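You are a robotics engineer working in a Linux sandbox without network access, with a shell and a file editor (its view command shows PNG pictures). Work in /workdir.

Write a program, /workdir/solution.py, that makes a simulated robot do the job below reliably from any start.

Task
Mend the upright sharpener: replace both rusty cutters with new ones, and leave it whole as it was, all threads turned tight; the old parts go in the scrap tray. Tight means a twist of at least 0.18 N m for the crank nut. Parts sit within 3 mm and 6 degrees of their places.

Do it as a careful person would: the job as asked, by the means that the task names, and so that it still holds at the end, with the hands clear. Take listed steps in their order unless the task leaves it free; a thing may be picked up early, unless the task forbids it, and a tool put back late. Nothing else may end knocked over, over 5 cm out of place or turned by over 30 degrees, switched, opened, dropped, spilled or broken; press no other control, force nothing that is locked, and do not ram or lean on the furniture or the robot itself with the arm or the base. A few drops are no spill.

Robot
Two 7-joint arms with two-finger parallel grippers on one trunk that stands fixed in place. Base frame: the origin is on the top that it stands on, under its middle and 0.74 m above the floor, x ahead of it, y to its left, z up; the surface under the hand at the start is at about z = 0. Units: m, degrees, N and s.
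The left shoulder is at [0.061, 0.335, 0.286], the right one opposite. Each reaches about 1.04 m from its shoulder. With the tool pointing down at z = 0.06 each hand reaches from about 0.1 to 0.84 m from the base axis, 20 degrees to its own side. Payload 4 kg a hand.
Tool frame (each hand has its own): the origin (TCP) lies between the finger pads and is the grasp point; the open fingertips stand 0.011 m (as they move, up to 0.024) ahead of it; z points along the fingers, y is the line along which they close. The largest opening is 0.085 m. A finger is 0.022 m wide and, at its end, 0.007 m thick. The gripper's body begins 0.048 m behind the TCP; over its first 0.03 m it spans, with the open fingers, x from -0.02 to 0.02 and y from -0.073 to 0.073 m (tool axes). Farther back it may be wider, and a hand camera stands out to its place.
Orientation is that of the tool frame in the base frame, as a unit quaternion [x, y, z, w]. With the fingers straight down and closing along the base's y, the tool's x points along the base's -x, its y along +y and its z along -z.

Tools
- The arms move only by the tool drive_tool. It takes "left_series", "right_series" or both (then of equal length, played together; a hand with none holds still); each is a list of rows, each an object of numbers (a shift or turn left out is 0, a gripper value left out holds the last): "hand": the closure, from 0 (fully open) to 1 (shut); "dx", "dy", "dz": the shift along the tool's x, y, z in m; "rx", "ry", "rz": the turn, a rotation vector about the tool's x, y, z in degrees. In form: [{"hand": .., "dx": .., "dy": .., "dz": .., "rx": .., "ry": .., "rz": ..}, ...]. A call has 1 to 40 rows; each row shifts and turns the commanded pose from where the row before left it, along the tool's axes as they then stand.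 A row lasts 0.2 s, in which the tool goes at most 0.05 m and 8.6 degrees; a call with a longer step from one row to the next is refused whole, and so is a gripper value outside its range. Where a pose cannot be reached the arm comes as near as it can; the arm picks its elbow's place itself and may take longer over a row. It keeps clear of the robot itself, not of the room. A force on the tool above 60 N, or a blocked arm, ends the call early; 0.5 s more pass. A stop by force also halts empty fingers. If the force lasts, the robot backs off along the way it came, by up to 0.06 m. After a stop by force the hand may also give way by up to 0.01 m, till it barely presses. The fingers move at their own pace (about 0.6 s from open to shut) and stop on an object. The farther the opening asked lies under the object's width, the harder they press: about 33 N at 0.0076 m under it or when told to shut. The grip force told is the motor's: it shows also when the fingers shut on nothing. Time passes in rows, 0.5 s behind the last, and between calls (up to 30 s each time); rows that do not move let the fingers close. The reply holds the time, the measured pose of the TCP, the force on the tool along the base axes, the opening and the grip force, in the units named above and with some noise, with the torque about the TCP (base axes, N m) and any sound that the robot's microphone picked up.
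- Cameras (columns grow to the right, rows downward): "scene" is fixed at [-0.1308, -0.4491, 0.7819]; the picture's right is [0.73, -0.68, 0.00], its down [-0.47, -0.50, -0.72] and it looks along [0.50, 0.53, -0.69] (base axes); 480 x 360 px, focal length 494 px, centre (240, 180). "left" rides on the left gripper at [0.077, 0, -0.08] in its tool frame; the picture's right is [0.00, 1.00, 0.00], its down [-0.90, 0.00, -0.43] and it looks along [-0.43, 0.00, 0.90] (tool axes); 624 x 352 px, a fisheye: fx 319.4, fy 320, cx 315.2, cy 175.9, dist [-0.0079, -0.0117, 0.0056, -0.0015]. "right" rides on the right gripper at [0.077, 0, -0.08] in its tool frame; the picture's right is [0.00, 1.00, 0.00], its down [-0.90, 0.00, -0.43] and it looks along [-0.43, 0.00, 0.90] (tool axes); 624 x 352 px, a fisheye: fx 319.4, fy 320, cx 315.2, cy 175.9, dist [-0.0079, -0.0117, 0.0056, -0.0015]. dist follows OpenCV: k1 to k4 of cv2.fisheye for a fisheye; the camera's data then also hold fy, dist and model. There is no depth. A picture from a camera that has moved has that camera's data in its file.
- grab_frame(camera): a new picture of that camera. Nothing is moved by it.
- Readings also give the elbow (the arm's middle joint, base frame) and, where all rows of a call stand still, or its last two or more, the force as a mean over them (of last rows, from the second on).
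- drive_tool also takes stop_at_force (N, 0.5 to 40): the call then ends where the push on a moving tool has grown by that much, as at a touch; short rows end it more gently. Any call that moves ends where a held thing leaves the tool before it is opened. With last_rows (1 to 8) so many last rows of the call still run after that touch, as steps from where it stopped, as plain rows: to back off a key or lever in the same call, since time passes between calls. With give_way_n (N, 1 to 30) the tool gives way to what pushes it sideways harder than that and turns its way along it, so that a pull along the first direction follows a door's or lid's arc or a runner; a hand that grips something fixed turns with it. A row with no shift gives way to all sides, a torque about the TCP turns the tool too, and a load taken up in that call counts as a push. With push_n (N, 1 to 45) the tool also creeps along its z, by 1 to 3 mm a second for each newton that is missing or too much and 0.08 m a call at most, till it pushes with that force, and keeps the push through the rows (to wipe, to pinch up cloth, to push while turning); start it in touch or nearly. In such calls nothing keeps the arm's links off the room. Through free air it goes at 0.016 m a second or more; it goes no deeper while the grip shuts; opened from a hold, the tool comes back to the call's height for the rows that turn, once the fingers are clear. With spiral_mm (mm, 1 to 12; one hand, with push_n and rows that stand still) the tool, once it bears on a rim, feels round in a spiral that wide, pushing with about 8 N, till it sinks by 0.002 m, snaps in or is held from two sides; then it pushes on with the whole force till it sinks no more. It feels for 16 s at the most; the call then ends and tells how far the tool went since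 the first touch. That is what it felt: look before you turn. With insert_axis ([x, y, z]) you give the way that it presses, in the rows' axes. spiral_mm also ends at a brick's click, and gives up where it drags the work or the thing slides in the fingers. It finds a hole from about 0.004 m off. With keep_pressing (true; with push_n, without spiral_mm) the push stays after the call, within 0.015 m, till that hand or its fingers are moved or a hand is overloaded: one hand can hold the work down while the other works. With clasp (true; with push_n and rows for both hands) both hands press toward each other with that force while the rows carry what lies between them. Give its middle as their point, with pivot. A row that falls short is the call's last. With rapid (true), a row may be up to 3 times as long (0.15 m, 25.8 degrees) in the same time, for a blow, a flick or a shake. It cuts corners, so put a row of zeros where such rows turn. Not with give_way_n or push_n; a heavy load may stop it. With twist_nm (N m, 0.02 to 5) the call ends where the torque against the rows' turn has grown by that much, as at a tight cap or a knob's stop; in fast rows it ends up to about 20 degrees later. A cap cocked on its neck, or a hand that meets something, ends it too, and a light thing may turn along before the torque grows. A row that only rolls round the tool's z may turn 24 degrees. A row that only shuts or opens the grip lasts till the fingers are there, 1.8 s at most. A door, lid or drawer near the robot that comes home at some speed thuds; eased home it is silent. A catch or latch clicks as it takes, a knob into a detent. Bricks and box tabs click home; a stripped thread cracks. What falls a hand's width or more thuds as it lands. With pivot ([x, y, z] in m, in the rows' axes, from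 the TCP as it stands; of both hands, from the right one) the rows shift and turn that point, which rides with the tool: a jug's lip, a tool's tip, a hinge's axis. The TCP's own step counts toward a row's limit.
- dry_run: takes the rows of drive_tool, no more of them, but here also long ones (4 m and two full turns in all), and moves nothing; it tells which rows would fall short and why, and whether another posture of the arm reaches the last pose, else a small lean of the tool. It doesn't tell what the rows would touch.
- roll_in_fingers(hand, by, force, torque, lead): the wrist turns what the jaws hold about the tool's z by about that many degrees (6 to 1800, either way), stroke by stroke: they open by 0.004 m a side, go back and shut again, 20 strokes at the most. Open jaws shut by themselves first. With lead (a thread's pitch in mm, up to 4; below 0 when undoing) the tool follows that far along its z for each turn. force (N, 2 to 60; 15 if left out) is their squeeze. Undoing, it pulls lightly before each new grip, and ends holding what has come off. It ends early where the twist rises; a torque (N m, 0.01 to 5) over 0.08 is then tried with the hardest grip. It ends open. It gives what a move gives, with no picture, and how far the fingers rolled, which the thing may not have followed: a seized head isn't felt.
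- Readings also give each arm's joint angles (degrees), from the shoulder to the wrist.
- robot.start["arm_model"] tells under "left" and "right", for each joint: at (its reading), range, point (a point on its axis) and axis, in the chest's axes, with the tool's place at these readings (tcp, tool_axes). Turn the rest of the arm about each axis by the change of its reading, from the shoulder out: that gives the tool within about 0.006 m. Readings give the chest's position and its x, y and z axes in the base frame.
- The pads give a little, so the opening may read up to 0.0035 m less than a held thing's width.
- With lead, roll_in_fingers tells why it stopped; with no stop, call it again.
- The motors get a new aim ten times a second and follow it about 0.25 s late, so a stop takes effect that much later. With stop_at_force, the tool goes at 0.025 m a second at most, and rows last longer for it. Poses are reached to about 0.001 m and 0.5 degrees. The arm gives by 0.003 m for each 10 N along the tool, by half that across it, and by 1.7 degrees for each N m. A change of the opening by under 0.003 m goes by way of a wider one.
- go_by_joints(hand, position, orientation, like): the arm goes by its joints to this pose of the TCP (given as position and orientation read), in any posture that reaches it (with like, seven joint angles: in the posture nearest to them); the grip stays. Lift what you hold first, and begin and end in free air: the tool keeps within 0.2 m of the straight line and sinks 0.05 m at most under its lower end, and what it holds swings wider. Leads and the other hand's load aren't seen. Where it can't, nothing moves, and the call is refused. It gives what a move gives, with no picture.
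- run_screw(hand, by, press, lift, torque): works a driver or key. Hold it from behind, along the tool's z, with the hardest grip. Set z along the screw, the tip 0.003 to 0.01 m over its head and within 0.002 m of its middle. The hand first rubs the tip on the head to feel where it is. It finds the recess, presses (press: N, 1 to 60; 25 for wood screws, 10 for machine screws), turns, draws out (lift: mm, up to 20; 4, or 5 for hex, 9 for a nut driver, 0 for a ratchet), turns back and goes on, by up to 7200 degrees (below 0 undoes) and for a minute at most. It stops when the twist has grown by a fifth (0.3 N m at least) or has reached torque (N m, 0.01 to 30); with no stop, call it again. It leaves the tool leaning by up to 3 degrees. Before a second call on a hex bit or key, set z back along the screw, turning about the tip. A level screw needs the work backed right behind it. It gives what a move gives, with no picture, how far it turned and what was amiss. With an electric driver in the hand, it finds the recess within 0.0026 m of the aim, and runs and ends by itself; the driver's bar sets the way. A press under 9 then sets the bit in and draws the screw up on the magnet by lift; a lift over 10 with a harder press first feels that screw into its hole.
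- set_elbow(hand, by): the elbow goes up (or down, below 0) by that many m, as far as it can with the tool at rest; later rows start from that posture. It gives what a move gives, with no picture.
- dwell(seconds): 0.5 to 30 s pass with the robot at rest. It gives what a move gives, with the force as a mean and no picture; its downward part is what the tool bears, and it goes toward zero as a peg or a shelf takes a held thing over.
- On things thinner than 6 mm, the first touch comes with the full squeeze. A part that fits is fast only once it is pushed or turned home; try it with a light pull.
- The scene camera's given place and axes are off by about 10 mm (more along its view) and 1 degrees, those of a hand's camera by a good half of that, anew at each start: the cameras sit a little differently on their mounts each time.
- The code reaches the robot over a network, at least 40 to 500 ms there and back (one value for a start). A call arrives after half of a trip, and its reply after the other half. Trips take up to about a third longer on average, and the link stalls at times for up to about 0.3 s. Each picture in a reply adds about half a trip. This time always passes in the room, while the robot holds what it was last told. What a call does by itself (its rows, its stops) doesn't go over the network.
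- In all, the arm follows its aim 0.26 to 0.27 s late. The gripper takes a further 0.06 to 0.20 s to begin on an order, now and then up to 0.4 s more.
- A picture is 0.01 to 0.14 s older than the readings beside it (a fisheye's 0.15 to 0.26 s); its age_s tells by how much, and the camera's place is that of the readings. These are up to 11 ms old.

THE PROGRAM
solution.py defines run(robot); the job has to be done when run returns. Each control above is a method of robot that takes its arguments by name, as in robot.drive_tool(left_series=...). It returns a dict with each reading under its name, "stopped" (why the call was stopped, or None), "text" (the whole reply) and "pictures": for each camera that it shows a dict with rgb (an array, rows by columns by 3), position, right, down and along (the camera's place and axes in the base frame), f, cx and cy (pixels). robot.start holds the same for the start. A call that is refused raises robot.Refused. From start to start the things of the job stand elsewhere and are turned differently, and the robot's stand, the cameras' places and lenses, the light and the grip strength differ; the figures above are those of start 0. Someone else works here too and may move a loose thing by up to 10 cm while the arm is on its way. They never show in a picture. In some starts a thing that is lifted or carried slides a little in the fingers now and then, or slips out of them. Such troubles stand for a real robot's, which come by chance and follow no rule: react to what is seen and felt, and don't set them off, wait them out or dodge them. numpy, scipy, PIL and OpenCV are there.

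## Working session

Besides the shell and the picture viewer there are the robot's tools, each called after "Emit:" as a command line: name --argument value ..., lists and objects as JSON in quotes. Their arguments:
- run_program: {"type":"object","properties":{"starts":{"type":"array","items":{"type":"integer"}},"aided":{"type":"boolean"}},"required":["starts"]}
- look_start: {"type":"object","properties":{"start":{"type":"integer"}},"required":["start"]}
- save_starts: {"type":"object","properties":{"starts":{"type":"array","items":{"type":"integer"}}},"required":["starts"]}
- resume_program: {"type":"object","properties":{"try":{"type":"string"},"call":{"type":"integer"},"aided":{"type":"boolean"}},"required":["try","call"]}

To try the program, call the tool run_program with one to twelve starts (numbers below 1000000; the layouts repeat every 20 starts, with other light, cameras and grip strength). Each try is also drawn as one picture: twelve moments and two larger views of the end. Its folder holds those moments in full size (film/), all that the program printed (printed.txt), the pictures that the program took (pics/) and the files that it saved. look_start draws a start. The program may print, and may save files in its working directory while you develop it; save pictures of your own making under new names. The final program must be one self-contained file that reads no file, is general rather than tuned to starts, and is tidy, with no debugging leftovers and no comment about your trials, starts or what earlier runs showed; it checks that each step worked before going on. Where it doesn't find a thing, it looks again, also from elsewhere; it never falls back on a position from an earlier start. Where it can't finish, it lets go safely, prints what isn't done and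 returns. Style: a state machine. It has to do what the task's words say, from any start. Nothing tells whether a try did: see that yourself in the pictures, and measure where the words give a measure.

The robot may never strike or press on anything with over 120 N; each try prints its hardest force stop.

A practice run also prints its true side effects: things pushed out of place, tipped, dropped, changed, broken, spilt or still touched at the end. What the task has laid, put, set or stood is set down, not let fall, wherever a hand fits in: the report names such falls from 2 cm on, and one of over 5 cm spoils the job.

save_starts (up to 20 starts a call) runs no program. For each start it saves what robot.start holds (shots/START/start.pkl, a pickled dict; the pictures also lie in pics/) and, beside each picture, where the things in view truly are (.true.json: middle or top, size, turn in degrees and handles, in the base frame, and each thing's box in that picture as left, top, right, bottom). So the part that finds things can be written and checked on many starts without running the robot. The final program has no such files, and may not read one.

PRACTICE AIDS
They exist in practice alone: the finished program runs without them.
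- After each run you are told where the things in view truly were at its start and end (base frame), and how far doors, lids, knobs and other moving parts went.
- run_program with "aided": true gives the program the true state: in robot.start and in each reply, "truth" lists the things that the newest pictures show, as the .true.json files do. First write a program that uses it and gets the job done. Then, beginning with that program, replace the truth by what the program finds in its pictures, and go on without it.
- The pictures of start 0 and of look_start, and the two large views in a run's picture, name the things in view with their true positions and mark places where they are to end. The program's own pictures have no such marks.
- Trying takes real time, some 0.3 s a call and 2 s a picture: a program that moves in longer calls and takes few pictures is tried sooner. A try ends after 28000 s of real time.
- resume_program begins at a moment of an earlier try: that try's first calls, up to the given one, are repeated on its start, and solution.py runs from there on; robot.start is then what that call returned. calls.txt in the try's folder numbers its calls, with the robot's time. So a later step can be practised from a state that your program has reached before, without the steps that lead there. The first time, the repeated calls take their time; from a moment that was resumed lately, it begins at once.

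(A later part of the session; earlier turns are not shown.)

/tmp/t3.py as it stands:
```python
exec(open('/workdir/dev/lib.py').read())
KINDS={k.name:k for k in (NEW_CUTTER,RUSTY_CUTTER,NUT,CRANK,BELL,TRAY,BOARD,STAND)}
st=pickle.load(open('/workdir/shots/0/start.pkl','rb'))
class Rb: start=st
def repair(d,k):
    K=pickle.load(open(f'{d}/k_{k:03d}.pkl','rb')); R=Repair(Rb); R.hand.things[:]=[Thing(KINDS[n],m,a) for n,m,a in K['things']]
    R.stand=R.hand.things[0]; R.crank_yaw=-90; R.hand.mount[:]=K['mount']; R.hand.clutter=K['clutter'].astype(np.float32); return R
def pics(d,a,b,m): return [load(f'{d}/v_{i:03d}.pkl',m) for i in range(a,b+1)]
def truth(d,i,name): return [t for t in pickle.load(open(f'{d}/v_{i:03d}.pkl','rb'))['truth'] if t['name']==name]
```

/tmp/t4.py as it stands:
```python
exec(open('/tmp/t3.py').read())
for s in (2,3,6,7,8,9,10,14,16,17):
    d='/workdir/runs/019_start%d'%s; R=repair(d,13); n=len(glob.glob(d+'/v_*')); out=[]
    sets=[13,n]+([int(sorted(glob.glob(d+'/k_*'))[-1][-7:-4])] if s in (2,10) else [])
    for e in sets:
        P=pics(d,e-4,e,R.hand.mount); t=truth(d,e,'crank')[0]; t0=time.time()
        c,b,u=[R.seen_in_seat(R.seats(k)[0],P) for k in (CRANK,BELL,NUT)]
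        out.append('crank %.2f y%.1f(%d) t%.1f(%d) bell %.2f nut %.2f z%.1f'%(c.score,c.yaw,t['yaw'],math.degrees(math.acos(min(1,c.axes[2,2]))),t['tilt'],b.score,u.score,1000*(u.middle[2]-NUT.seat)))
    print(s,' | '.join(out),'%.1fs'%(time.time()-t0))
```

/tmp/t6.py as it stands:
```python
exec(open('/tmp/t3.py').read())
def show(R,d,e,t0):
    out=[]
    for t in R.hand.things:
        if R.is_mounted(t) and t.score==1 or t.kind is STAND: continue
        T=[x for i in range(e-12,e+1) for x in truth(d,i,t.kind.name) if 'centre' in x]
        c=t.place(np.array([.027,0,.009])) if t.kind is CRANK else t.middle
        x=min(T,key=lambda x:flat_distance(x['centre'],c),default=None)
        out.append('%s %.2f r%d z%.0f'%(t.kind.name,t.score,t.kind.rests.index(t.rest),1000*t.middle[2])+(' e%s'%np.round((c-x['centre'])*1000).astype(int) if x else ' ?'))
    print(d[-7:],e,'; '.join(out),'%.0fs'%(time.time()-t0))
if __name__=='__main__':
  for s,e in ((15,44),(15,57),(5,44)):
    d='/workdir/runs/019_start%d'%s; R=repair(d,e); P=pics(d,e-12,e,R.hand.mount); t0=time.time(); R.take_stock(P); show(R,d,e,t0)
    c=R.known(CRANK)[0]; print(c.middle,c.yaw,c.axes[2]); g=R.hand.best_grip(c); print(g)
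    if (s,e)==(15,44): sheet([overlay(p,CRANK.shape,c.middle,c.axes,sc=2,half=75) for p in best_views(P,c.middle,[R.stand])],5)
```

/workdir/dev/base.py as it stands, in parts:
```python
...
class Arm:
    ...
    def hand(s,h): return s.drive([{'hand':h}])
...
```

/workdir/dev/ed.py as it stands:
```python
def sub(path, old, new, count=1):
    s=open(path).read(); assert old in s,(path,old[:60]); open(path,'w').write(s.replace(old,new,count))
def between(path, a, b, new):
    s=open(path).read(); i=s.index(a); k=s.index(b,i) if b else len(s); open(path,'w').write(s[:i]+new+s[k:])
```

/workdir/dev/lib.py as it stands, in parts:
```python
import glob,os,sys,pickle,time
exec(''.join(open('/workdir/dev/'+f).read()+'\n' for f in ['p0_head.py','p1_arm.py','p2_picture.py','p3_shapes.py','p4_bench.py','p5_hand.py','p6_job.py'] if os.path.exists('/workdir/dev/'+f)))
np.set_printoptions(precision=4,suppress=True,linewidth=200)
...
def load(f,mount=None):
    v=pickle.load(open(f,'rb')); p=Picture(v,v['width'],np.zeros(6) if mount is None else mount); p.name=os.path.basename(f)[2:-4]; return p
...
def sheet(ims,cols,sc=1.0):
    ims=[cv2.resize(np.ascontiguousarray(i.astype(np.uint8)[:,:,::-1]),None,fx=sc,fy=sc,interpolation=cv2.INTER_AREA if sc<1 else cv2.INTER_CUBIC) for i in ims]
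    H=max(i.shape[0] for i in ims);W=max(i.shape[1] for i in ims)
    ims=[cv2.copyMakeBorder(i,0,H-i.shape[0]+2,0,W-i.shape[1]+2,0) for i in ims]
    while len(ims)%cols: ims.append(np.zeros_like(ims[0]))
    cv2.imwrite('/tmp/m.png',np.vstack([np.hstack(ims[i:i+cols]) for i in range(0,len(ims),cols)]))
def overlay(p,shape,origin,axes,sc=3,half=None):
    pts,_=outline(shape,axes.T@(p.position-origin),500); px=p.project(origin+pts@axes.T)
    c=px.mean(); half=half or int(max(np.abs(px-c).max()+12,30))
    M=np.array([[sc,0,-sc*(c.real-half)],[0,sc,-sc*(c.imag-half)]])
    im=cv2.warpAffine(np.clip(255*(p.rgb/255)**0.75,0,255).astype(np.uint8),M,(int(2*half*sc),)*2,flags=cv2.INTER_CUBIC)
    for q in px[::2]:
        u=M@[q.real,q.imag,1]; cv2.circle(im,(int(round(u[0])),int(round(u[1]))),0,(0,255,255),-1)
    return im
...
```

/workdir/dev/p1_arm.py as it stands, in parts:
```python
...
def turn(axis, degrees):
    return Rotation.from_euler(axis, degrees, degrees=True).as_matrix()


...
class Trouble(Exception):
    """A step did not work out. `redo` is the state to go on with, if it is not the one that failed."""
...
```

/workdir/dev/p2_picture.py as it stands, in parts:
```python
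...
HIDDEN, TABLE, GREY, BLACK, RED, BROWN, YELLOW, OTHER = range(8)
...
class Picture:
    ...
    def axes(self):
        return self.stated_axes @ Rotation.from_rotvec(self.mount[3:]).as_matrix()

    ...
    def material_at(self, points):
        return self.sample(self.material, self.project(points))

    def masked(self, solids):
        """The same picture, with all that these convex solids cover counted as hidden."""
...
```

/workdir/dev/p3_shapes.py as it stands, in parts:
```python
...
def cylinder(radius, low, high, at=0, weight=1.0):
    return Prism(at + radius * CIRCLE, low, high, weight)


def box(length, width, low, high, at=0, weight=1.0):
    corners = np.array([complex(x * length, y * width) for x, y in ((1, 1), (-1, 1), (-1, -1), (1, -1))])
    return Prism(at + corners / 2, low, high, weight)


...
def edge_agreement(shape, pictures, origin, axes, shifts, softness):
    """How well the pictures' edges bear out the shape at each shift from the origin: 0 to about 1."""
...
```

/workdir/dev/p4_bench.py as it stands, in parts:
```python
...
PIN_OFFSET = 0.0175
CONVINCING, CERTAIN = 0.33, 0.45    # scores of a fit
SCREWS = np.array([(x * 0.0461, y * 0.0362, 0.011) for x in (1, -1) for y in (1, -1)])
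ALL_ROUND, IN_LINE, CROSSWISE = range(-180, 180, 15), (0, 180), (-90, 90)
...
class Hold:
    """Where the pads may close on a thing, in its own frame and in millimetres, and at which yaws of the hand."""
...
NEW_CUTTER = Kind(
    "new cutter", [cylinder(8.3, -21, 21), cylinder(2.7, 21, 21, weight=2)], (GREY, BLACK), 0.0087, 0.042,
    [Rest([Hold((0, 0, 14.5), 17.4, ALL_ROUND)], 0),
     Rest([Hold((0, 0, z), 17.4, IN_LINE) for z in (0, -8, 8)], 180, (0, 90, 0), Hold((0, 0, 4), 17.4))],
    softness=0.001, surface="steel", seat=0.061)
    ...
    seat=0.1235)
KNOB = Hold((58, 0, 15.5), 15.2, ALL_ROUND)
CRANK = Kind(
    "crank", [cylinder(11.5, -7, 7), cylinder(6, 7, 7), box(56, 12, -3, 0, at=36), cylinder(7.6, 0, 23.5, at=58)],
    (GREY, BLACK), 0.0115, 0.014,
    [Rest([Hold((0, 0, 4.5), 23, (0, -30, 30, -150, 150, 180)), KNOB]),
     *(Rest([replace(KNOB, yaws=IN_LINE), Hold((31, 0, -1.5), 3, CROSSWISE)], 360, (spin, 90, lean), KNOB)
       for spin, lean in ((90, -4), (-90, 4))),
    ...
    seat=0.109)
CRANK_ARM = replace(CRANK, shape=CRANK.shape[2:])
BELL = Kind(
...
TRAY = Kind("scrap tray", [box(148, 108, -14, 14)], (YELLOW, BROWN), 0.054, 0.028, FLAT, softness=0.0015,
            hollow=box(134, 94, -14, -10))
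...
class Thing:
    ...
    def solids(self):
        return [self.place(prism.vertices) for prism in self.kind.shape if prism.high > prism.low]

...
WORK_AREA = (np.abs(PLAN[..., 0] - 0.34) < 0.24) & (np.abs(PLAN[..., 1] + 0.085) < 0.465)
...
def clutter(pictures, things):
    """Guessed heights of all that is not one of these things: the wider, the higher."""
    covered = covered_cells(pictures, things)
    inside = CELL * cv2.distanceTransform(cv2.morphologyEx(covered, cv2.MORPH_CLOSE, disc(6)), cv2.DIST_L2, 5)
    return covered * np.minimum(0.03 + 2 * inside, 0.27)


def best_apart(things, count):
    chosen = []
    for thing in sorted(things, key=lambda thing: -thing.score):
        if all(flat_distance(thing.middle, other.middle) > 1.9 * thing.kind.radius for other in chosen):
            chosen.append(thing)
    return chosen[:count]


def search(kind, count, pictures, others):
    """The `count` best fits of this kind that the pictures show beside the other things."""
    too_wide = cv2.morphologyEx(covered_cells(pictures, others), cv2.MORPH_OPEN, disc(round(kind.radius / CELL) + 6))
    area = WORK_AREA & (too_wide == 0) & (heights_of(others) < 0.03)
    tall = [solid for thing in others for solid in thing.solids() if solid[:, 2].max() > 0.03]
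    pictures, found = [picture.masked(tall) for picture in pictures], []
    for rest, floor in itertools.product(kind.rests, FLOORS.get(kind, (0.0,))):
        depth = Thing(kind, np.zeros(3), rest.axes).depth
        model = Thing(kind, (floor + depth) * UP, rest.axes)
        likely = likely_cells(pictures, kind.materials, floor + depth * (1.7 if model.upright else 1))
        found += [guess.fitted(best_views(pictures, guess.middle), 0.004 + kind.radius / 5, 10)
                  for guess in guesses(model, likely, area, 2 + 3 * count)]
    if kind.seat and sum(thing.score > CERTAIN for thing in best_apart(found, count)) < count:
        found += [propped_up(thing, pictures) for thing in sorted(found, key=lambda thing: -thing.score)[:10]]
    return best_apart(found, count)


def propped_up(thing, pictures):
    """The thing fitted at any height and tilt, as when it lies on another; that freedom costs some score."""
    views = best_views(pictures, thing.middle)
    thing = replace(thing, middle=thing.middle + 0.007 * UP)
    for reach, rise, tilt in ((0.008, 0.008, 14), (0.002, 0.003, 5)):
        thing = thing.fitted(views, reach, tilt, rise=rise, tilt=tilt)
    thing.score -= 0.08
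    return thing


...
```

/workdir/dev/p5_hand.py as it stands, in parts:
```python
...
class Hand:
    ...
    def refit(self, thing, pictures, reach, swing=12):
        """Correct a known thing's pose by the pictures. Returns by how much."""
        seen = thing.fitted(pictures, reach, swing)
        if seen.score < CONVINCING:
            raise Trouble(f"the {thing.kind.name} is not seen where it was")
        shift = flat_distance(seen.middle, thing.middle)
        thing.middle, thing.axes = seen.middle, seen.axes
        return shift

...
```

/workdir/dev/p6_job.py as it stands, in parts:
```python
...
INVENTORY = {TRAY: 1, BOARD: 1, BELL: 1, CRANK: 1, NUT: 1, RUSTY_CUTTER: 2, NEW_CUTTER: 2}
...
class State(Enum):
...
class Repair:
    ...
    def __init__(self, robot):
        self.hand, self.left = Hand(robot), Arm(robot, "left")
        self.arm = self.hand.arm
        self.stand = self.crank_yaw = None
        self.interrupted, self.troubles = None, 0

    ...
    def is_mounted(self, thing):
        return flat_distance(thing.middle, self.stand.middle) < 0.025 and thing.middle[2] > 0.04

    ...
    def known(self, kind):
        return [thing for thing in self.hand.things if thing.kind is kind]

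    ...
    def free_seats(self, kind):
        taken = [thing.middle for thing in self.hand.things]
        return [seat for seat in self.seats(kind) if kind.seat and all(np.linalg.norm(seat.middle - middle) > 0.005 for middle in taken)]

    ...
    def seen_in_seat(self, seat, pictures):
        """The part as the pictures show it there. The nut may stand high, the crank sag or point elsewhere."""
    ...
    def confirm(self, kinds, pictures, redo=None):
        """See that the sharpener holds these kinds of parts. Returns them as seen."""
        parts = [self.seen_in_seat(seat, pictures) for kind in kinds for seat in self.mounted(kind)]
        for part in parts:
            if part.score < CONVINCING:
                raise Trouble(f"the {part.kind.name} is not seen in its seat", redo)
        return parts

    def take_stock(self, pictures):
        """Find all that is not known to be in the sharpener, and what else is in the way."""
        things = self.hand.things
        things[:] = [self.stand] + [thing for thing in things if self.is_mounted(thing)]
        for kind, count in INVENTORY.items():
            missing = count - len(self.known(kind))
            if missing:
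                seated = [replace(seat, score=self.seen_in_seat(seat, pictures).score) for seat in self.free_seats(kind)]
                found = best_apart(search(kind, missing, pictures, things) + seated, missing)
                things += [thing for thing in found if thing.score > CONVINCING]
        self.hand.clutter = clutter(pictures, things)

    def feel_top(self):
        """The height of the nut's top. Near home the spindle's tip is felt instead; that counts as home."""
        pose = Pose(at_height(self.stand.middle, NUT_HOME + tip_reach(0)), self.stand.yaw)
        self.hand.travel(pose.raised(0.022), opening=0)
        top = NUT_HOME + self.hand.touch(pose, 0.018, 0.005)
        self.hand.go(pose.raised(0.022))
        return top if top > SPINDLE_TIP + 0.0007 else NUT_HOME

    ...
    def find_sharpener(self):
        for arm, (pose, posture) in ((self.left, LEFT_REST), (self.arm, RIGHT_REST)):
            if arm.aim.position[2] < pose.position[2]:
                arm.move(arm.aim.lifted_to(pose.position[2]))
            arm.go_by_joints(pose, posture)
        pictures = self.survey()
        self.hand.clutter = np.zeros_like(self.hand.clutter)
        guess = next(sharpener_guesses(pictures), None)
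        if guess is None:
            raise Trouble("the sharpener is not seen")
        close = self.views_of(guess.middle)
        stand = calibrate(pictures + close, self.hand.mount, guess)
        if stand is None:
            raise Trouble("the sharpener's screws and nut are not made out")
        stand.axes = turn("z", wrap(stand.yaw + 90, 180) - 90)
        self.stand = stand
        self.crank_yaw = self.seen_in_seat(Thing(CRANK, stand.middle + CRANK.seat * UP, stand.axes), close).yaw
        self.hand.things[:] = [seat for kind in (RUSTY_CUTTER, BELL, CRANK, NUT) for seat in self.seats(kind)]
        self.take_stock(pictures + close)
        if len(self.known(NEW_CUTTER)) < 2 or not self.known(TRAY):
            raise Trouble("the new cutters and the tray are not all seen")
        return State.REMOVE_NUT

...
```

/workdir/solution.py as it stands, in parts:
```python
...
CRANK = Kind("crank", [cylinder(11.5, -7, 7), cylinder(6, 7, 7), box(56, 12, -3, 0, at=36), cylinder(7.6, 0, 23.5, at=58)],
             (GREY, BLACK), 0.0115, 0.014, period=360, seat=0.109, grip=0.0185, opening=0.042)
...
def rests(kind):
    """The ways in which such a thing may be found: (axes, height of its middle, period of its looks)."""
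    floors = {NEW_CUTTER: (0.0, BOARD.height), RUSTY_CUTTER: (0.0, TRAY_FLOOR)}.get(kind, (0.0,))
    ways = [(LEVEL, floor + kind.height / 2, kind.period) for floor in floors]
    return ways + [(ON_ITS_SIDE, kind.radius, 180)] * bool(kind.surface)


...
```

View /tmp/m.png

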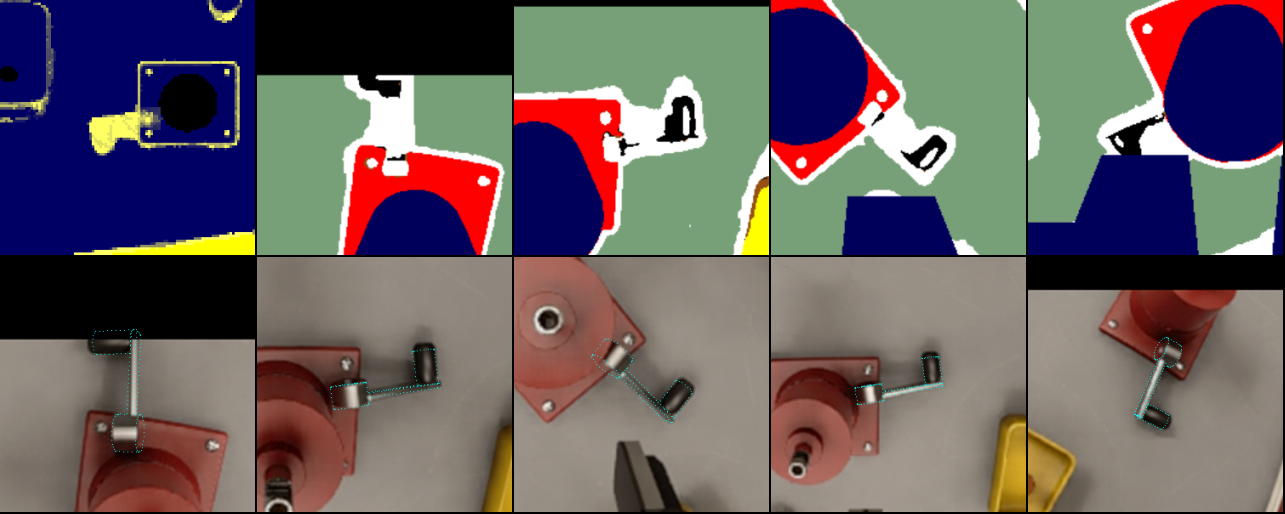

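```bash
cd /workdir/dev && cat > /tmp/t8.py <<'P'
exec(open('/tmp/t3.py').read())
from scipy.optimize import minimize
d='/workdir/runs/019_start15'; e=44; R=repair(d,e); P=pics(d,e-12,e,R.hand.mount)+pics(d,45,57,R.hand.mount)
tall = [solid for thing in R.hand.things for solid in thing.solids() if solid[:, 2].max() > 0.03]; P=[p.masked(tall) for p in P]
c=np.array([.36,-.09,.015]); V=sorted([p for p in P if p.material_at(c)!=HIDDEN],key=lambda p:np.linalg.norm(p.position-c))[:8]
U=pics(d,30,31,R.hand.mount)
def shape(q): return [cylinder(q[0],-7,q[1]),cylinder(q[2],q[1],q[1]),cylinder(q[2],-7,-7),box(q[3]-8,q[4],q[5],q[6],at=(q[3]+8)/2),cylinder(q[7],q[6],q[8],at=q[9])]
q0=np.array([11.5,7,6,64,12,-4,-1,7.6,23.5,58])
A0=turn('z',9)@turn('x',-10)@CRANK.rests[2].axes@turn('x',0); A0=turn('z',9)@turn('x',10)@CRANK.rests[2].axes
def poses(v): return (np.array([.3474,-.0668,.0231])+v[:3]/1000,Rotation.from_rotvec(v[3:6],degrees=True).as_matrix()@A0),(np.array([.396,-.180,.007])+np.r_[v[6:8],0]/1000,turn('z',-90+v[8]))
def f(v,soft):
    s=shape(q0+v[9:]); (o,a),(o2,a2)=poses(v); Z=np.zeros((1,3))
    return -(2*edge_agreement(s,V,o,a,Z,soft)[0]+edge_agreement(s,U,o2,a2,Z,soft)[0])/3
v=np.zeros(19); rng=np.random.default_rng(0)
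for soft,sig,n in ((.0015,1.2,500),(.0009,.6,600),(.0006,.35,900)):
    best=f(v,soft)
    for i in range(n):
        w=v+rng.normal(0,sig,19)*(rng.random(19)<(.2 if i>150 or soft<.001 else np.arange(19)<6)); s=f(w,soft)
        if s<best: v,best=w,s
    print(round(best,3),np.round(q0+v[9:],1),v[:9].round(1))
(o,a),(o2,a2)=poses(v); s=shape(q0+v[9:]); print(o,a[2],edge_agreement(s,V,o,a,np.zeros((1,3)),.0006),edge_agreement(s,U,o2,a2,np.zeros((1,3)),.0006))
sheet([overlay(p,s,o,a,sc=2,half=85) for p in V[:3]]+[overlay(U[1],s,o2,a2,sc=2,half=85)],4,1)
P
python3 /tmp/t8.py
```

```text
-0.478 [11.4  8.2  6.1 63.1 11.8 -2.1 -1.3  7.8 23.9 58. ] [ 1.2 -0.8 -1.3  0.9 -1.5 -1.9  0.  -0.4 -0.5]
-0.504 [11.4  8.1  5.6 64.  11.8 -2.1 -1.5  7.3 24.6 58. ] [ 1.2 -0.1 -1.5 -0.3 -1.4 -2.1  0.1  0.4 -0.5]
-0.487 [11.4  8.2  5.6 64.2 12.  -2.1 -1.5  7.3 24.6 58.1] [ 1.2 -0.2 -2.3 -0.7 -1.2 -1.9  0.1  0.4 -0.3]
[ 0.3486 -0.067   0.0208] [-0.2276 -0.9736  0.0196] [0.3995] [0.6608]
```

View /tmp/m.png

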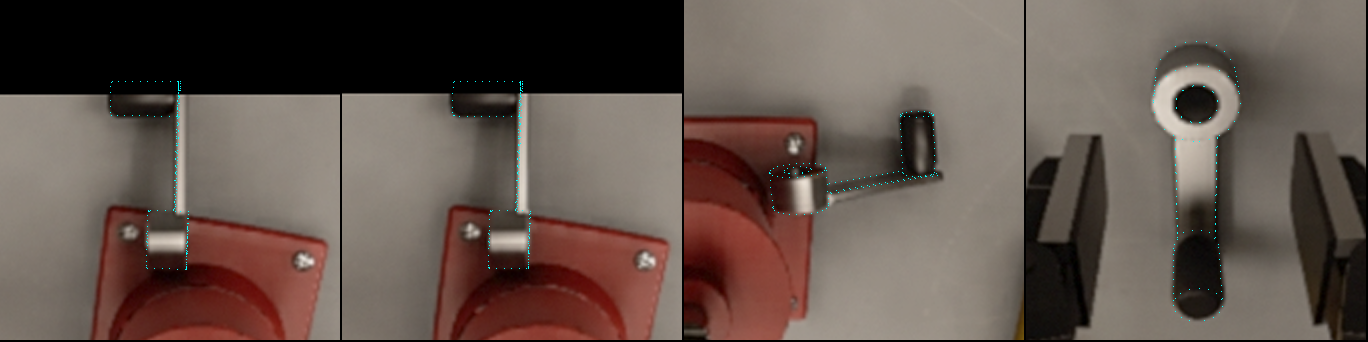

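```bash
cd /workdir/dev && python3 - <<'P'
exec(open('/workdir/dev/ed.py').read())
sub('p4_bench.py','''"crank", [cylinder(11.5, -7, 7), cylinder(6, 7, 7), box(56, 12, -3, 0, at=36), cylinder(7.6, 0, 23.5, at=58)],''','''"crank", [cylinder(11.4, -7, 7.5), cylinder(5.7, 7.5, 7.5), cylinder(5.7, -7, -7),
              box(57, 12, -6.6, -2.2, at=36.5), cylinder(7.4, -2.2, 24, at=58)],''')
sub('p4_bench.py','Hold((31, 0, -1.5), 3, CROSSWISE)','Hold((31, 0, -4.4), 4.4, CROSSWISE)')
sub('p4_bench.py','KNOB = Hold((58, 0, 15.5), 15.2, ALL_ROUND)','KNOB = Hold((58, 0, 14), 15, ALL_ROUND)')
sub('p4_bench.py','CRANK.shape[2:]','CRANK.shape[3:]')
P
python3 /tmp/t7.py | grep -A1 -E '^. . ?0\.(3|5)' | grep -v '^--'; python3 /tmp/t4.py | sed 's/ t0.0//g; s/ bell ....//g; s/ nut [^|]*//g'
```

```text
0 [ 0.366 -0.123  0.007] 105 0.12
   -> [ 0.3655 -0.1214  0.0065] 107 [ 0.122  -0.0166  0.9924] 0.06 fill 0.91
0 [ 0.51  -0.138  0.007] -75 0.06
0 [ 0.102 -0.294  0.007] -90 0.10
0 [ 0.537 -0.258  0.007] 105 0.11
1 [0.102  0.351  0.0114] 180 0.09
1 [ 0.345  -0.069   0.0114] -150 0.09
   -> [ 0.3526 -0.0692  0.0155] -152 [-0.2109  0.9711 -0.1116] 0.03 fill 0.83
1 [ 0.51   -0.135   0.0114] 0 0.17
1 [ 0.513  -0.159   0.0114] 0 0.17
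2 [ 0.345  -0.072   0.0114] 15 0.23
   -> [ 0.3488 -0.0668  0.0212] 8 [-0.2167 -0.9761  0.0188] 0.24 fill 0.79
2 [ 0.519  -0.201   0.0114] 15 0.16
2 [0.102  0.306  0.0114] 180 0.06
3 [ 0.366  -0.123   0.0102] 15 0.13
   -> [ 0.3605 -0.1231  0.0039] 11 [ 0.2734 -0.0667 -0.9596] 0.10 fill 0.91
3 [ 0.528  -0.246   0.0102] 0 0.18
3 [ 0.51   -0.135   0.0102] -165 0.21
2 crank 0.32 y-89.5(-90)(0)| crank 0.33 y-90.4(-91)(0)| crank 0.30 y-88.9(-89)(5)
3 crank 0.34 y-89.3(-90)(0)| crank 0.34 y-87.8(-88)(0)
6 crank 0.38 y-89.1(-90)(0)| crank 0.39 y-89.9(-91)(0)
7 crank 0.36 y-89.4(-90)(0)| crank 0.36 y-88.3(-89)(0)
8 crank 0.41 y-89.9(-90)(0)| crank 0.40 y-88.8(-89)(0)
9 crank 0.34 y-89.7(-90)(0)| crank 0.37 y-89.6(-90)(0)
10 crank 0.36 y-89.5(-90)(0)| crank 0.36 y-90.2(-91)(0)| crank 0.37 y-88.7(-89)(5)
14 crank 0.35 y-89.7(-90)(0)| crank 0.37 y-91.1(-92)(0)
16 crank 0.35 y-89.2(-90)(0)| crank 0.35 y-88.6(-89)(0)
17 crank 0.41 y-90.0(-90)(0)| crank 0.36 y-93.7(-94)(0)
```

```bash
cd /workdir/dev && python3 - <<'P'
exec(open('/workdir/dev/ed.py').read())
f='p4_bench.py'
sub(f,'CONVINCING, CERTAIN = 0.33, 0.45    # scores of a fit','PLAUSIBLE, CONVINCING, CERTAIN = 0.2, 0.33, 0.45    # scores of a fit')
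sub(f,'def search(kind, count, pictures, others):','def search(kind, count, pictures, others, area):')
sub(f,'that the pictures show beside the other things.','that the pictures show in the area, beside the other things.')
sub(f,'area = WORK_AREA & (too_wide == 0)','area = area & (too_wide == 0)')
sub(f,'thing.score -= 0.08','thing.score *= 0.85')
sub('p5_hand.py','seen.score < CONVINCING','seen.score < PLAUSIBLE')
f='p6_job.py'
sub(f,'part.score < CONVINCING','part.score < PLAUSIBLE')
sub(f,'self.stand = self.crank_yaw = None','self.stand = self.crank_yaw = None\n        self.open_area = None   # the cells that nothing foreign to the job covered at first')
between(f,'    def take_stock','    def feel_top','''    def take_stock(self, pictures):
        """Find all that is not known to be in the sharpener, and what else is in the way."""
        things, first = self.hand.things, self.open_area is None
        things[:] = [self.stand] + [thing for thing in things if self.is_mounted(thing)]
        for kind, count in INVENTORY.items():
            missing = count - len(self.known(kind))
            if missing:
                found = search(kind, missing, pictures, things, WORK_AREA if first else self.open_area)
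                found += [replace(seat, score=self.seen_in_seat(seat, pictures).score) for seat in self.free_seats(kind)]
                things += [thing for thing in best_apart(found, missing) if thing.score > (CONVINCING if first else PLAUSIBLE)]
        self.hand.clutter = clutter(pictures, things)
        if first:
            if len(self.known(NEW_CUTTER)) < 2 or not self.known(TRAY):
                raise Trouble("the new cutters and the tray are not all seen")
            self.open_area = WORK_AREA & (self.hand.clutter < 0.04)

''')
sub(f,'''        if len(self.known(NEW_CUTTER)) < 2 or not self.known(TRAY):
            raise Trouble("the new cutters and the tray are not all seen")
        return State.REMOVE_NUT''','''        return State.REMOVE_NUT''')
sub('/tmp/t3.py','return R\n','''R.open_area=None if k==13 else WORK_AREA&(pickle.load(open(f'{d}/k_013.pkl','rb'))['clutter']<0.04); return R\n''')
sub('/tmp/t2.py','search(kind,n+1,P,things)','search(kind,n+1,P,things,WORK_AREA)')
P
sed -i 's/CONVINCING=0.1/CERTAIN=0/' /tmp/t2.py; (python3 /tmp/t6.py > /tmp/o6 2>&1 &) ; python3 /tmp/t2.py | tr -d "'" ; cat /tmp/o6
```

```text
_start0 scrap tra [(0.74, 1.8, U14), (0.01, 281.2, U14)] cutter bo [(0.55, 0.4, U6), (0.23, 276.7, U6)] new cutte [(0.64, 0.3, U21), (0.62, 0.7, U21), (0.27, 270.9, L)] 17.7 0.8
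_start1 scrap tra [(0.71, 1.6, U14), (0.01, 462.5, U14)] cutter bo [(0.54, 1.7, U6), (0.20, 409.8, U6)] new cutte [(0.57, 1.1, U21), (0.51, 0.7, L), (0.27, 18.0, L)] 18.5 0.5
_start6 scrap tra [(0.67, 1.0, U14), (0.06, 114.2, U14)] cutter bo [(0.56, 0.9, U6), (0.20, 392.3, U6)] new cutte [(0.67, 1.1, U21), (0.52, 1.3, U21), (0.31, 318.6, L)] 21.3 0.9
_start8 scrap tra [(0.67, 1.1, U14), (0.08, 117.7, U14)] cutter bo [(0.55, 0.7, U6), (0.21, 369.5, U6)] new cutte [(0.58, 0.9, U21), (0.54, 0.3, U21), (0.25, 187.9, L)] 20.4 0.7
_start9 scrap tra [(0.73, 0.9, U14), (0.07, 115.5, U14)] cutter bo [(0.48, 0.3, U6), (0.27, 354.7, U6)] new cutte [(0.65, 0.2, U21), (0.56, 1.5, L), (0.26, 456.0, L)] 11.6 0.4
start10 scrap tra [(0.70, 1.4, U14), (0.01, 399.4, U14)] cutter bo [(0.55, 1.4, U6), (0.21, 369.9, U6)] new cutte [(0.59, 0.7, U21), (0.58, 0.5, U21), (0.26, 601.9, L)] 7.1 0.4
start11 scrap tra [(0.70, 1.0, U14), (0.07, 116.3, U14)] cutter bo [(0.55, 0.7, U6), (0.28, 367.7, U6)] new cutte [(0.54, 1.2, U21), (0.50, 1.1, U21), (0.25, 255.5, L)] 6.9 0.4
start12 scrap tra [(0.67, 1.2, U14), (0.04, 118.2, U14)] cutter bo [(0.57, 1.4, U6), (0.22, 369.5, U6)] new cutte [(0.52, 0.9, U21), (0.52, 0.6, U21), (0.30, 199.7, L)] 8.2 0.4
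start14 scrap tra [(0.74, 1.1, U14), (0.08, 116.5, U14)] cutter bo [(0.57, 1.1, U6), (0.22, 368.5, U6)] new cutte [(0.62, 2.4, L), (0.62, 0.7, U21), (0.29, 14.4, L)] 9.7 0.4
start15 scrap tra [(0.70, 1.3, U14), (0.06, 117.7, U14)] cutter bo [(0.47, 0.3, U6), (0.19, 407.9, U6)] new cutte [(0.56, 0.4, U21), (0.52, 0.2, U33), (0.29, 428.0, L)] 7.9 0.5
start17 scrap tra [(0.75, 1.4, U14), (0.01, 183.9, U14)] cutter bo [(0.51, 1.2, U6), (0.25, 180.0, U6)] new cutte [(0.53, 1.6, U21), (0.46, 4.4, L), (0.25, 264.4, L)] 7.6 0.5
start19 scrap tra [(0.69, 0.8, U14), (0.01, 399.7, U14)] cutter bo [(0.57, 0.1, U6), (0.20, 369.9, U6)] new cutte [(0.60, 0.8, U21), (0.60, 0.5, U21), (0.34, 203.2, L)] 8.1 0.5
start15 44 scrap tray 0.64 r0 z14 e[ 1 -1 -1]; cutter board 0.60 r0 z6 e[ 0  0 -6]; crank 0.27 r2 z21 e[1 0 1]; crank nut 0.66 r0 z8 e[ 0  0 -1]; rusty cutter 0.66 r1 z8 e[ 71 177 -17]; rusty cutter 0.62 r0 z25 e[0 0 0] 96s
[ 0.3488 -0.0668  0.0212] 8.245047574895692 [-0.2167 -0.9761  0.0188]
Grip(position=array([ 0.0197, -0.0566,  0.0084]), yaw=180, pitch=-22.0, width=0.015)
Traceback (most recent call last):
  File "/tmp/t6.py", line 15, in <module>
    if (s,e)==(15,44): sheet([overlay(p,CRANK.shape,c.middle,c.axes,sc=2,half=75) for p in best_views(P,c.middle,[R.stand])],5)
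                                                                                           ~~~~~~~~~~^^^^^^^^^^^^^^^^^^^^^^
TypeError: best_views() takes 2 positional arguments but 3 were given
```

```bash
cd /workdir/dev && ls -la && wc -l p*.py hooks.py && cat build.sh && cat p0_head.py p1_arm.py
```

```text
total 224
drwxr-xr-x 3 agent agent  4096 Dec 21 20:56 .
drwxr-xr-x 7 agent agent  4096 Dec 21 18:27 ..
-rw-r--r-- 1 agent agent  4209 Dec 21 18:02 base.py
-rwxr-xr-x 1 agent agent   525 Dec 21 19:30 build.sh
-rw-r--r-- 1 agent agent  2107 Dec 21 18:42 c1.py
-rw-r--r-- 1 agent agent   966 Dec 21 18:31 c2.py
-rw-r--r-- 1 agent agent  1451 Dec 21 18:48 c3.py
-rw-r--r-- 1 agent agent  1034 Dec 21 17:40 e1.py
-rw-r--r-- 1 agent agent   758 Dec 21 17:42 e2.py
-rw-r--r-- 1 agent agent   872 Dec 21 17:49 e3.py
-rw-r--r-- 1 agent agent  2053 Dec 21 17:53 e4.py
-rw-r--r-- 1 agent agent  1517 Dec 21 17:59 e5.py
-rw-r--r-- 1 agent agent  1677 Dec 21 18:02 e6.py
-rw-r--r-- 1 agent agent  1998 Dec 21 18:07 e7.py
-rw-r--r-- 1 agent agent  1193 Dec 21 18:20 e8.py
-rw-r--r-- 1 agent agent   279 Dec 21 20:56 ed.py
-rw-r--r-- 1 agent agent  4140 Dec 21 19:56 hooks.py
-rw-r--r-- 1 agent agent   226 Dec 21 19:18 hooks0.py
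-rw-r--r-- 1 agent agent  1245 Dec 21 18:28 kin.py
-rw-r--r-- 1 agent agent   638 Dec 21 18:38 layouts.py
-rwxr-xr-x 1 agent agent   352 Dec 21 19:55 lg.sh
-rw-r--r-- 1 agent agent  2890 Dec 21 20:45 lib.py
-rw-r--r-- 1 agent agent   909 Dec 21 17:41 mont.py
-rw-r--r-- 1 agent agent  2061 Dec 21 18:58 mounts.pkl
drwxr-xr-x 2 agent agent  4096 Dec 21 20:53 old
-rw-r--r-- 1 agent agent  5143 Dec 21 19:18 old_p1.py
-rw-r--r-- 1 agent agent  5581 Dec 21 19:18 old_p3.py
-rw-r--r-- 1 agent agent  7026 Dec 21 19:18 old_p4.py
-rw-r--r-- 1 agent agent   565 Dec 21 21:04 p0_head.py
-rw-r--r-- 1 agent agent  7769 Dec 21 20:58 p1_arm.py
-rw-r--r-- 1 agent agent  6489 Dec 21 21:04 p2_picture.py
-rw-r--r-- 1 agent agent  5025 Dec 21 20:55 p3_shapes.py
-rw-r--r-- 1 agent agent 17853 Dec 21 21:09 p4_bench.py
-rw-r--r-- 1 agent agent 13017 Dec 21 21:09 p5_hand.py
-rw-r--r-- 1 agent agent 21307 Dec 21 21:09 p6_job.py
-rw-r--r-- 1 agent agent   525 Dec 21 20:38 tr.py
   16 p0_head.py
  188 p1_arm.py
  139 p2_picture.py
   98 p3_shapes.py
  368 p4_bench.py
  275 p5_hand.py
  460 p6_job.py
   57 hooks.py
 1601 total
#!/bin/bash
# build.sh final | dev "DEV dict"
cd /workdir/dev
python3 - "$@" <<'P'
import sys
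parts=['p0_head.py','p1_arm.py','p2_picture.py','p3_shapes.py','p4_bench.py','p5_hand.py','p6_job.py']
s='\n\n\n'.join(open(p).read().strip('\n') for p in parts)+'\n'
if sys.argv[1]!='final': s+='\nDEV=%s\n'%(sys.argv[2] if len(sys.argv)>2 else '{}')+open('hooks.py').read()+(open(sys.argv[3]).read() if len(sys.argv)>3 else '')
open('/workdir/solution.py','w').write(s); compile(s,'s','exec'); print(len(s.split('\n')),'lines')
P
"""Mend the upright sharpener: take it apart, swap its two cutters, and put it together again.

The right hand does the work and its camera all the looking; the left arm only keeps out of the way.
Lengths are in metres and angles in degrees, in the base frame, unless a name says otherwise.
"""
import copy
import itertools
import math
from dataclasses import dataclass, replace
from enum import Enum
from functools import cached_property, partial

import cv2
import numpy as np
from scipy.optimize import least_squares
from scipy.spatial.transform import Rotation
# ---------------------------------------------------------------- geometry

UP = np.array([0.0, 0.0, 1.0])
TOOL_DOWN = np.diag([-1.0, 1.0, -1.0])


def turn(axis, degrees):
    return Rotation.from_euler(axis, degrees, degrees=True).as_matrix()


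def tool_axes(yaw, pitch=0.0):
    """Fingers down, the camera behind the heading `yaw`; `pitch` leans the wrist toward that heading."""
    return turn("z", yaw) @ TOOL_DOWN @ turn("y", pitch)


def yaw_and_pitch(axes):
    return bearing(axes[:, 1]) - 90, math.degrees(math.asin(axes[2, 0]))


def heading(yaw):
    return np.array([math.cos(math.radians(yaw)), math.sin(math.radians(yaw)), 0.0])


def bearing(v):
    return math.degrees(math.atan2(v[1], v[0]))


def wrap(angle, period=360.0):
    return (angle + period / 2) % period - period / 2


def unit(v):
    return v / (np.linalg.norm(v, axis=-1, keepdims=True) + 1e-12)


def at_height(p, z):
    return np.array([p[0], p[1], z], float)


def flat_distance(a, b):
    return float(np.hypot(a[0] - b[0], a[1] - b[1]))


@dataclass
class Pose:
    position: np.ndarray
    yaw: float
    pitch: float = 0.0

    @property
    def axes(self):
        return tool_axes(self.yaw, self.pitch)

    def raised(self, by):
        return replace(self, position=self.position + by * UP)

    def lifted_to(self, z):
        return replace(self, position=at_height(self.position, z))

    def toward(self, goal, step, swing):
        """Even steps from here to the goal, none longer than `step` metres and `swing` degrees."""
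        first, last = (np.r_[pose.position, pose.yaw, pose.pitch] for pose in (self, goal))
        count = max(np.linalg.norm((last - first)[:3]) / step, np.hypot(*(last - first)[3:]) / swing)
        return [Pose(row[:3], *row[3:]) for row in np.linspace(first, last, max(1, math.ceil(count - 1e-6)) + 1)[1:]]


class Trouble(Exception):
    """A step did not work out. `redo` is the state to go on with, if it is not the one that failed."""

    def __init__(self, text, redo=None):
        super().__init__(text)
        self.redo = redo


# ---------------------------------------------------------------- the arm

MAX_OPENING = 0.0855
UPPER_ARM, FOREARM, WRIST_TO_TCP = 0.421, 0.314, 0.310
GIVE = np.array([0.00015, 0.00015, 0.0003])     # metres for each newton


def closure(opening):
    return float(np.clip(1 - opening / MAX_OPENING, 0, 1))


class Arm:
    """One arm. Rows start from the commanded pose, so it keeps an estimate of that: `aim`."""

    def __init__(self, robot, side):
        self.robot, self.side, self.reply = robot, side, robot.start
        self.shoulder = np.array(robot.start["chest position"]) + robot.start["arm_model"][side]["point"][1]
        self.adopt_reading()

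    def reading(self, name):
        return self.reply[f"{self.side}_{name}"]

    @property
    def position(self):
        return np.array(self.reading("position"), float)

    @property
    def axes(self):
        return Rotation.from_quat(self.reading("orientation")).as_matrix()

    @property
    def force(self):
        return np.array(self.reading("contact_force"), float)

    @property
    def opening(self):
        return self.reading("grip_width")

    def adopt_reading(self):
        pose = Pose(self.position - GIVE * self.force, *yaw_and_pitch(self.axes))
        self.aim, self.aim_axes, self.doubt = self.wound(pose), self.axes, 0.002 ** 2

    def wound(self, pose):
        """The same pose, its yaw changed by whole turns to the one that the last joint can hold."""
        middle = bearing(pose.position - WRIST_TO_TCP * pose.axes[:, 2] - self.shoulder) - 180
        return replace(pose, yaw=middle + wrap(pose.yaw - middle))

    def strain(self, positions, axes):
        """How awkward these poses are: 0 at ease, 1 close to a joint's limit or where the elbow would sink."""
        wrist = positions - WRIST_TO_TCP * axes[:, 2] - self.shoulder
        span = np.linalg.norm(wrist, axis=-1, keepdims=True)
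        along = (UPPER_ARM ** 2 - FOREARM ** 2 + span ** 2) / (2 * span)
        aside = np.sqrt(np.maximum(UPPER_ARM ** 2 - along ** 2, 0))
        elbow = along * unit(wrist) + aside * unit(UP - wrist[..., 2:] * wrist / span ** 2)
        x, y, z = np.moveaxis(unit(wrist - elbow) @ axes, -1, 0)
        sideways_lean = max(yaw_and_pitch(axes)[1] - 22, 0) * (1 + unit(wrist[..., :2]) @ np.cross(axes[:, 1], UP)[:2]) / 2
        measures = ((span[..., 0], 0.62, 0.71), (span[..., 0], 0.33, 0.265), (sideways_lean, 3, 9),
                    ((elbow[..., :2] * unit(wrist[..., :2])).sum(axis=-1), 0.08, 0.01),
                    (np.degrees(np.arccos(z)), 90, 110), (np.degrees(np.abs(np.arctan2(y, x))), 100, 150))
        return np.max([np.maximum((value - easy) / (limit - easy), 0) for value, easy, limit in measures], axis=0)

    def drive(self, rows, **options):
        """Returns why the rows were cut short, or None."""
        self.reply = self.robot.drive_tool(**{f"{self.side}_series": rows}, **options)
        return self.reply["stopped"]

    def rows_through(self, waypoints, step, swing):
        rows, last, axes = [], self.aim, self.aim_axes
        for goal in waypoints:
            for pose in last.toward(goal, step, swing):
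                shift = axes.T @ (pose.position - last.position)
                twist = Rotation.from_matrix(axes.T @ pose.axes).as_rotvec(degrees=True)
                pieces = max(1, math.ceil(np.linalg.norm(twist) / 8.55))
                rows += [dict(zip(("dx", "dy", "dz", "rx", "ry", "rz"), map(float, np.r_[shift, twist] / pieces)))] * pieces
                last, axes = pose, pose.axes
        return rows

    def move(self, *waypoints, opening=None, step=0.04, swing=8.0, **options):
        """Go through the poses. Returns why it was stopped, or None on arrival."""
        rows = self.rows_through(waypoints, step, swing)
        if opening is not None:
            rows[0] = dict(rows[0], hand=closure(opening))
        stopped = None
        while rows and not stopped:
            stopped, rows = self.drive(rows[:40], **options), rows[40:]
        return self.arrive(waypoints[-1], stopped, 0.0006 if step <= 0.005 or "stop_at_force" in options else 0.003)

    def arrive(self, goal, stopped, scatter):
        """Weigh the reading, which scatters that much, against the pose that was asked for."""
        miss = self.position - GIVE * self.force - goal.position
        skew = Rotation.from_matrix(goal.axes.T @ self.axes).as_rotvec()
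        if stopped or np.linalg.norm(miss) > 0.008 or np.linalg.norm(skew) > 0.06:
            self.adopt_reading()
            return stopped or "out of reach"
        gain = self.doubt / (self.doubt + scatter ** 2)
        self.aim = replace(goal, position=goal.position + gain * miss)
        self.aim_axes = goal.axes @ Rotation.from_rotvec(gain * skew).as_matrix()
        self.doubt = (1 - gain) * self.doubt + 0.0002 ** 2
        return None

    def roll(self, degrees, rise=0.0, swing=8.0, **options):
        """Turn the upright tool anticlockwise, seen from above, while it rises. Faster rows would fling the elbow."""
        count = math.ceil(abs(degrees) / swing)
        stopped = self.drive([{"rz": -degrees / count, "dz": -rise / count}] * count, **options)
        return self.arrive(replace(self.aim.raised(rise), yaw=self.aim.yaw + degrees), stopped, 0.003)

    def go_by_joints(self, pose, like):
        self.reply = self.robot.go_by_joints(hand=self.side, position=list(map(float, pose.position)), like=like,
                                             orientation=list(map(float, Rotation.from_matrix(pose.axes).as_quat())))
        self.adopt_reading()

    def set_opening(self, opening):
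        self.drive([{"hand": closure(opening)}])
        return self.opening
```

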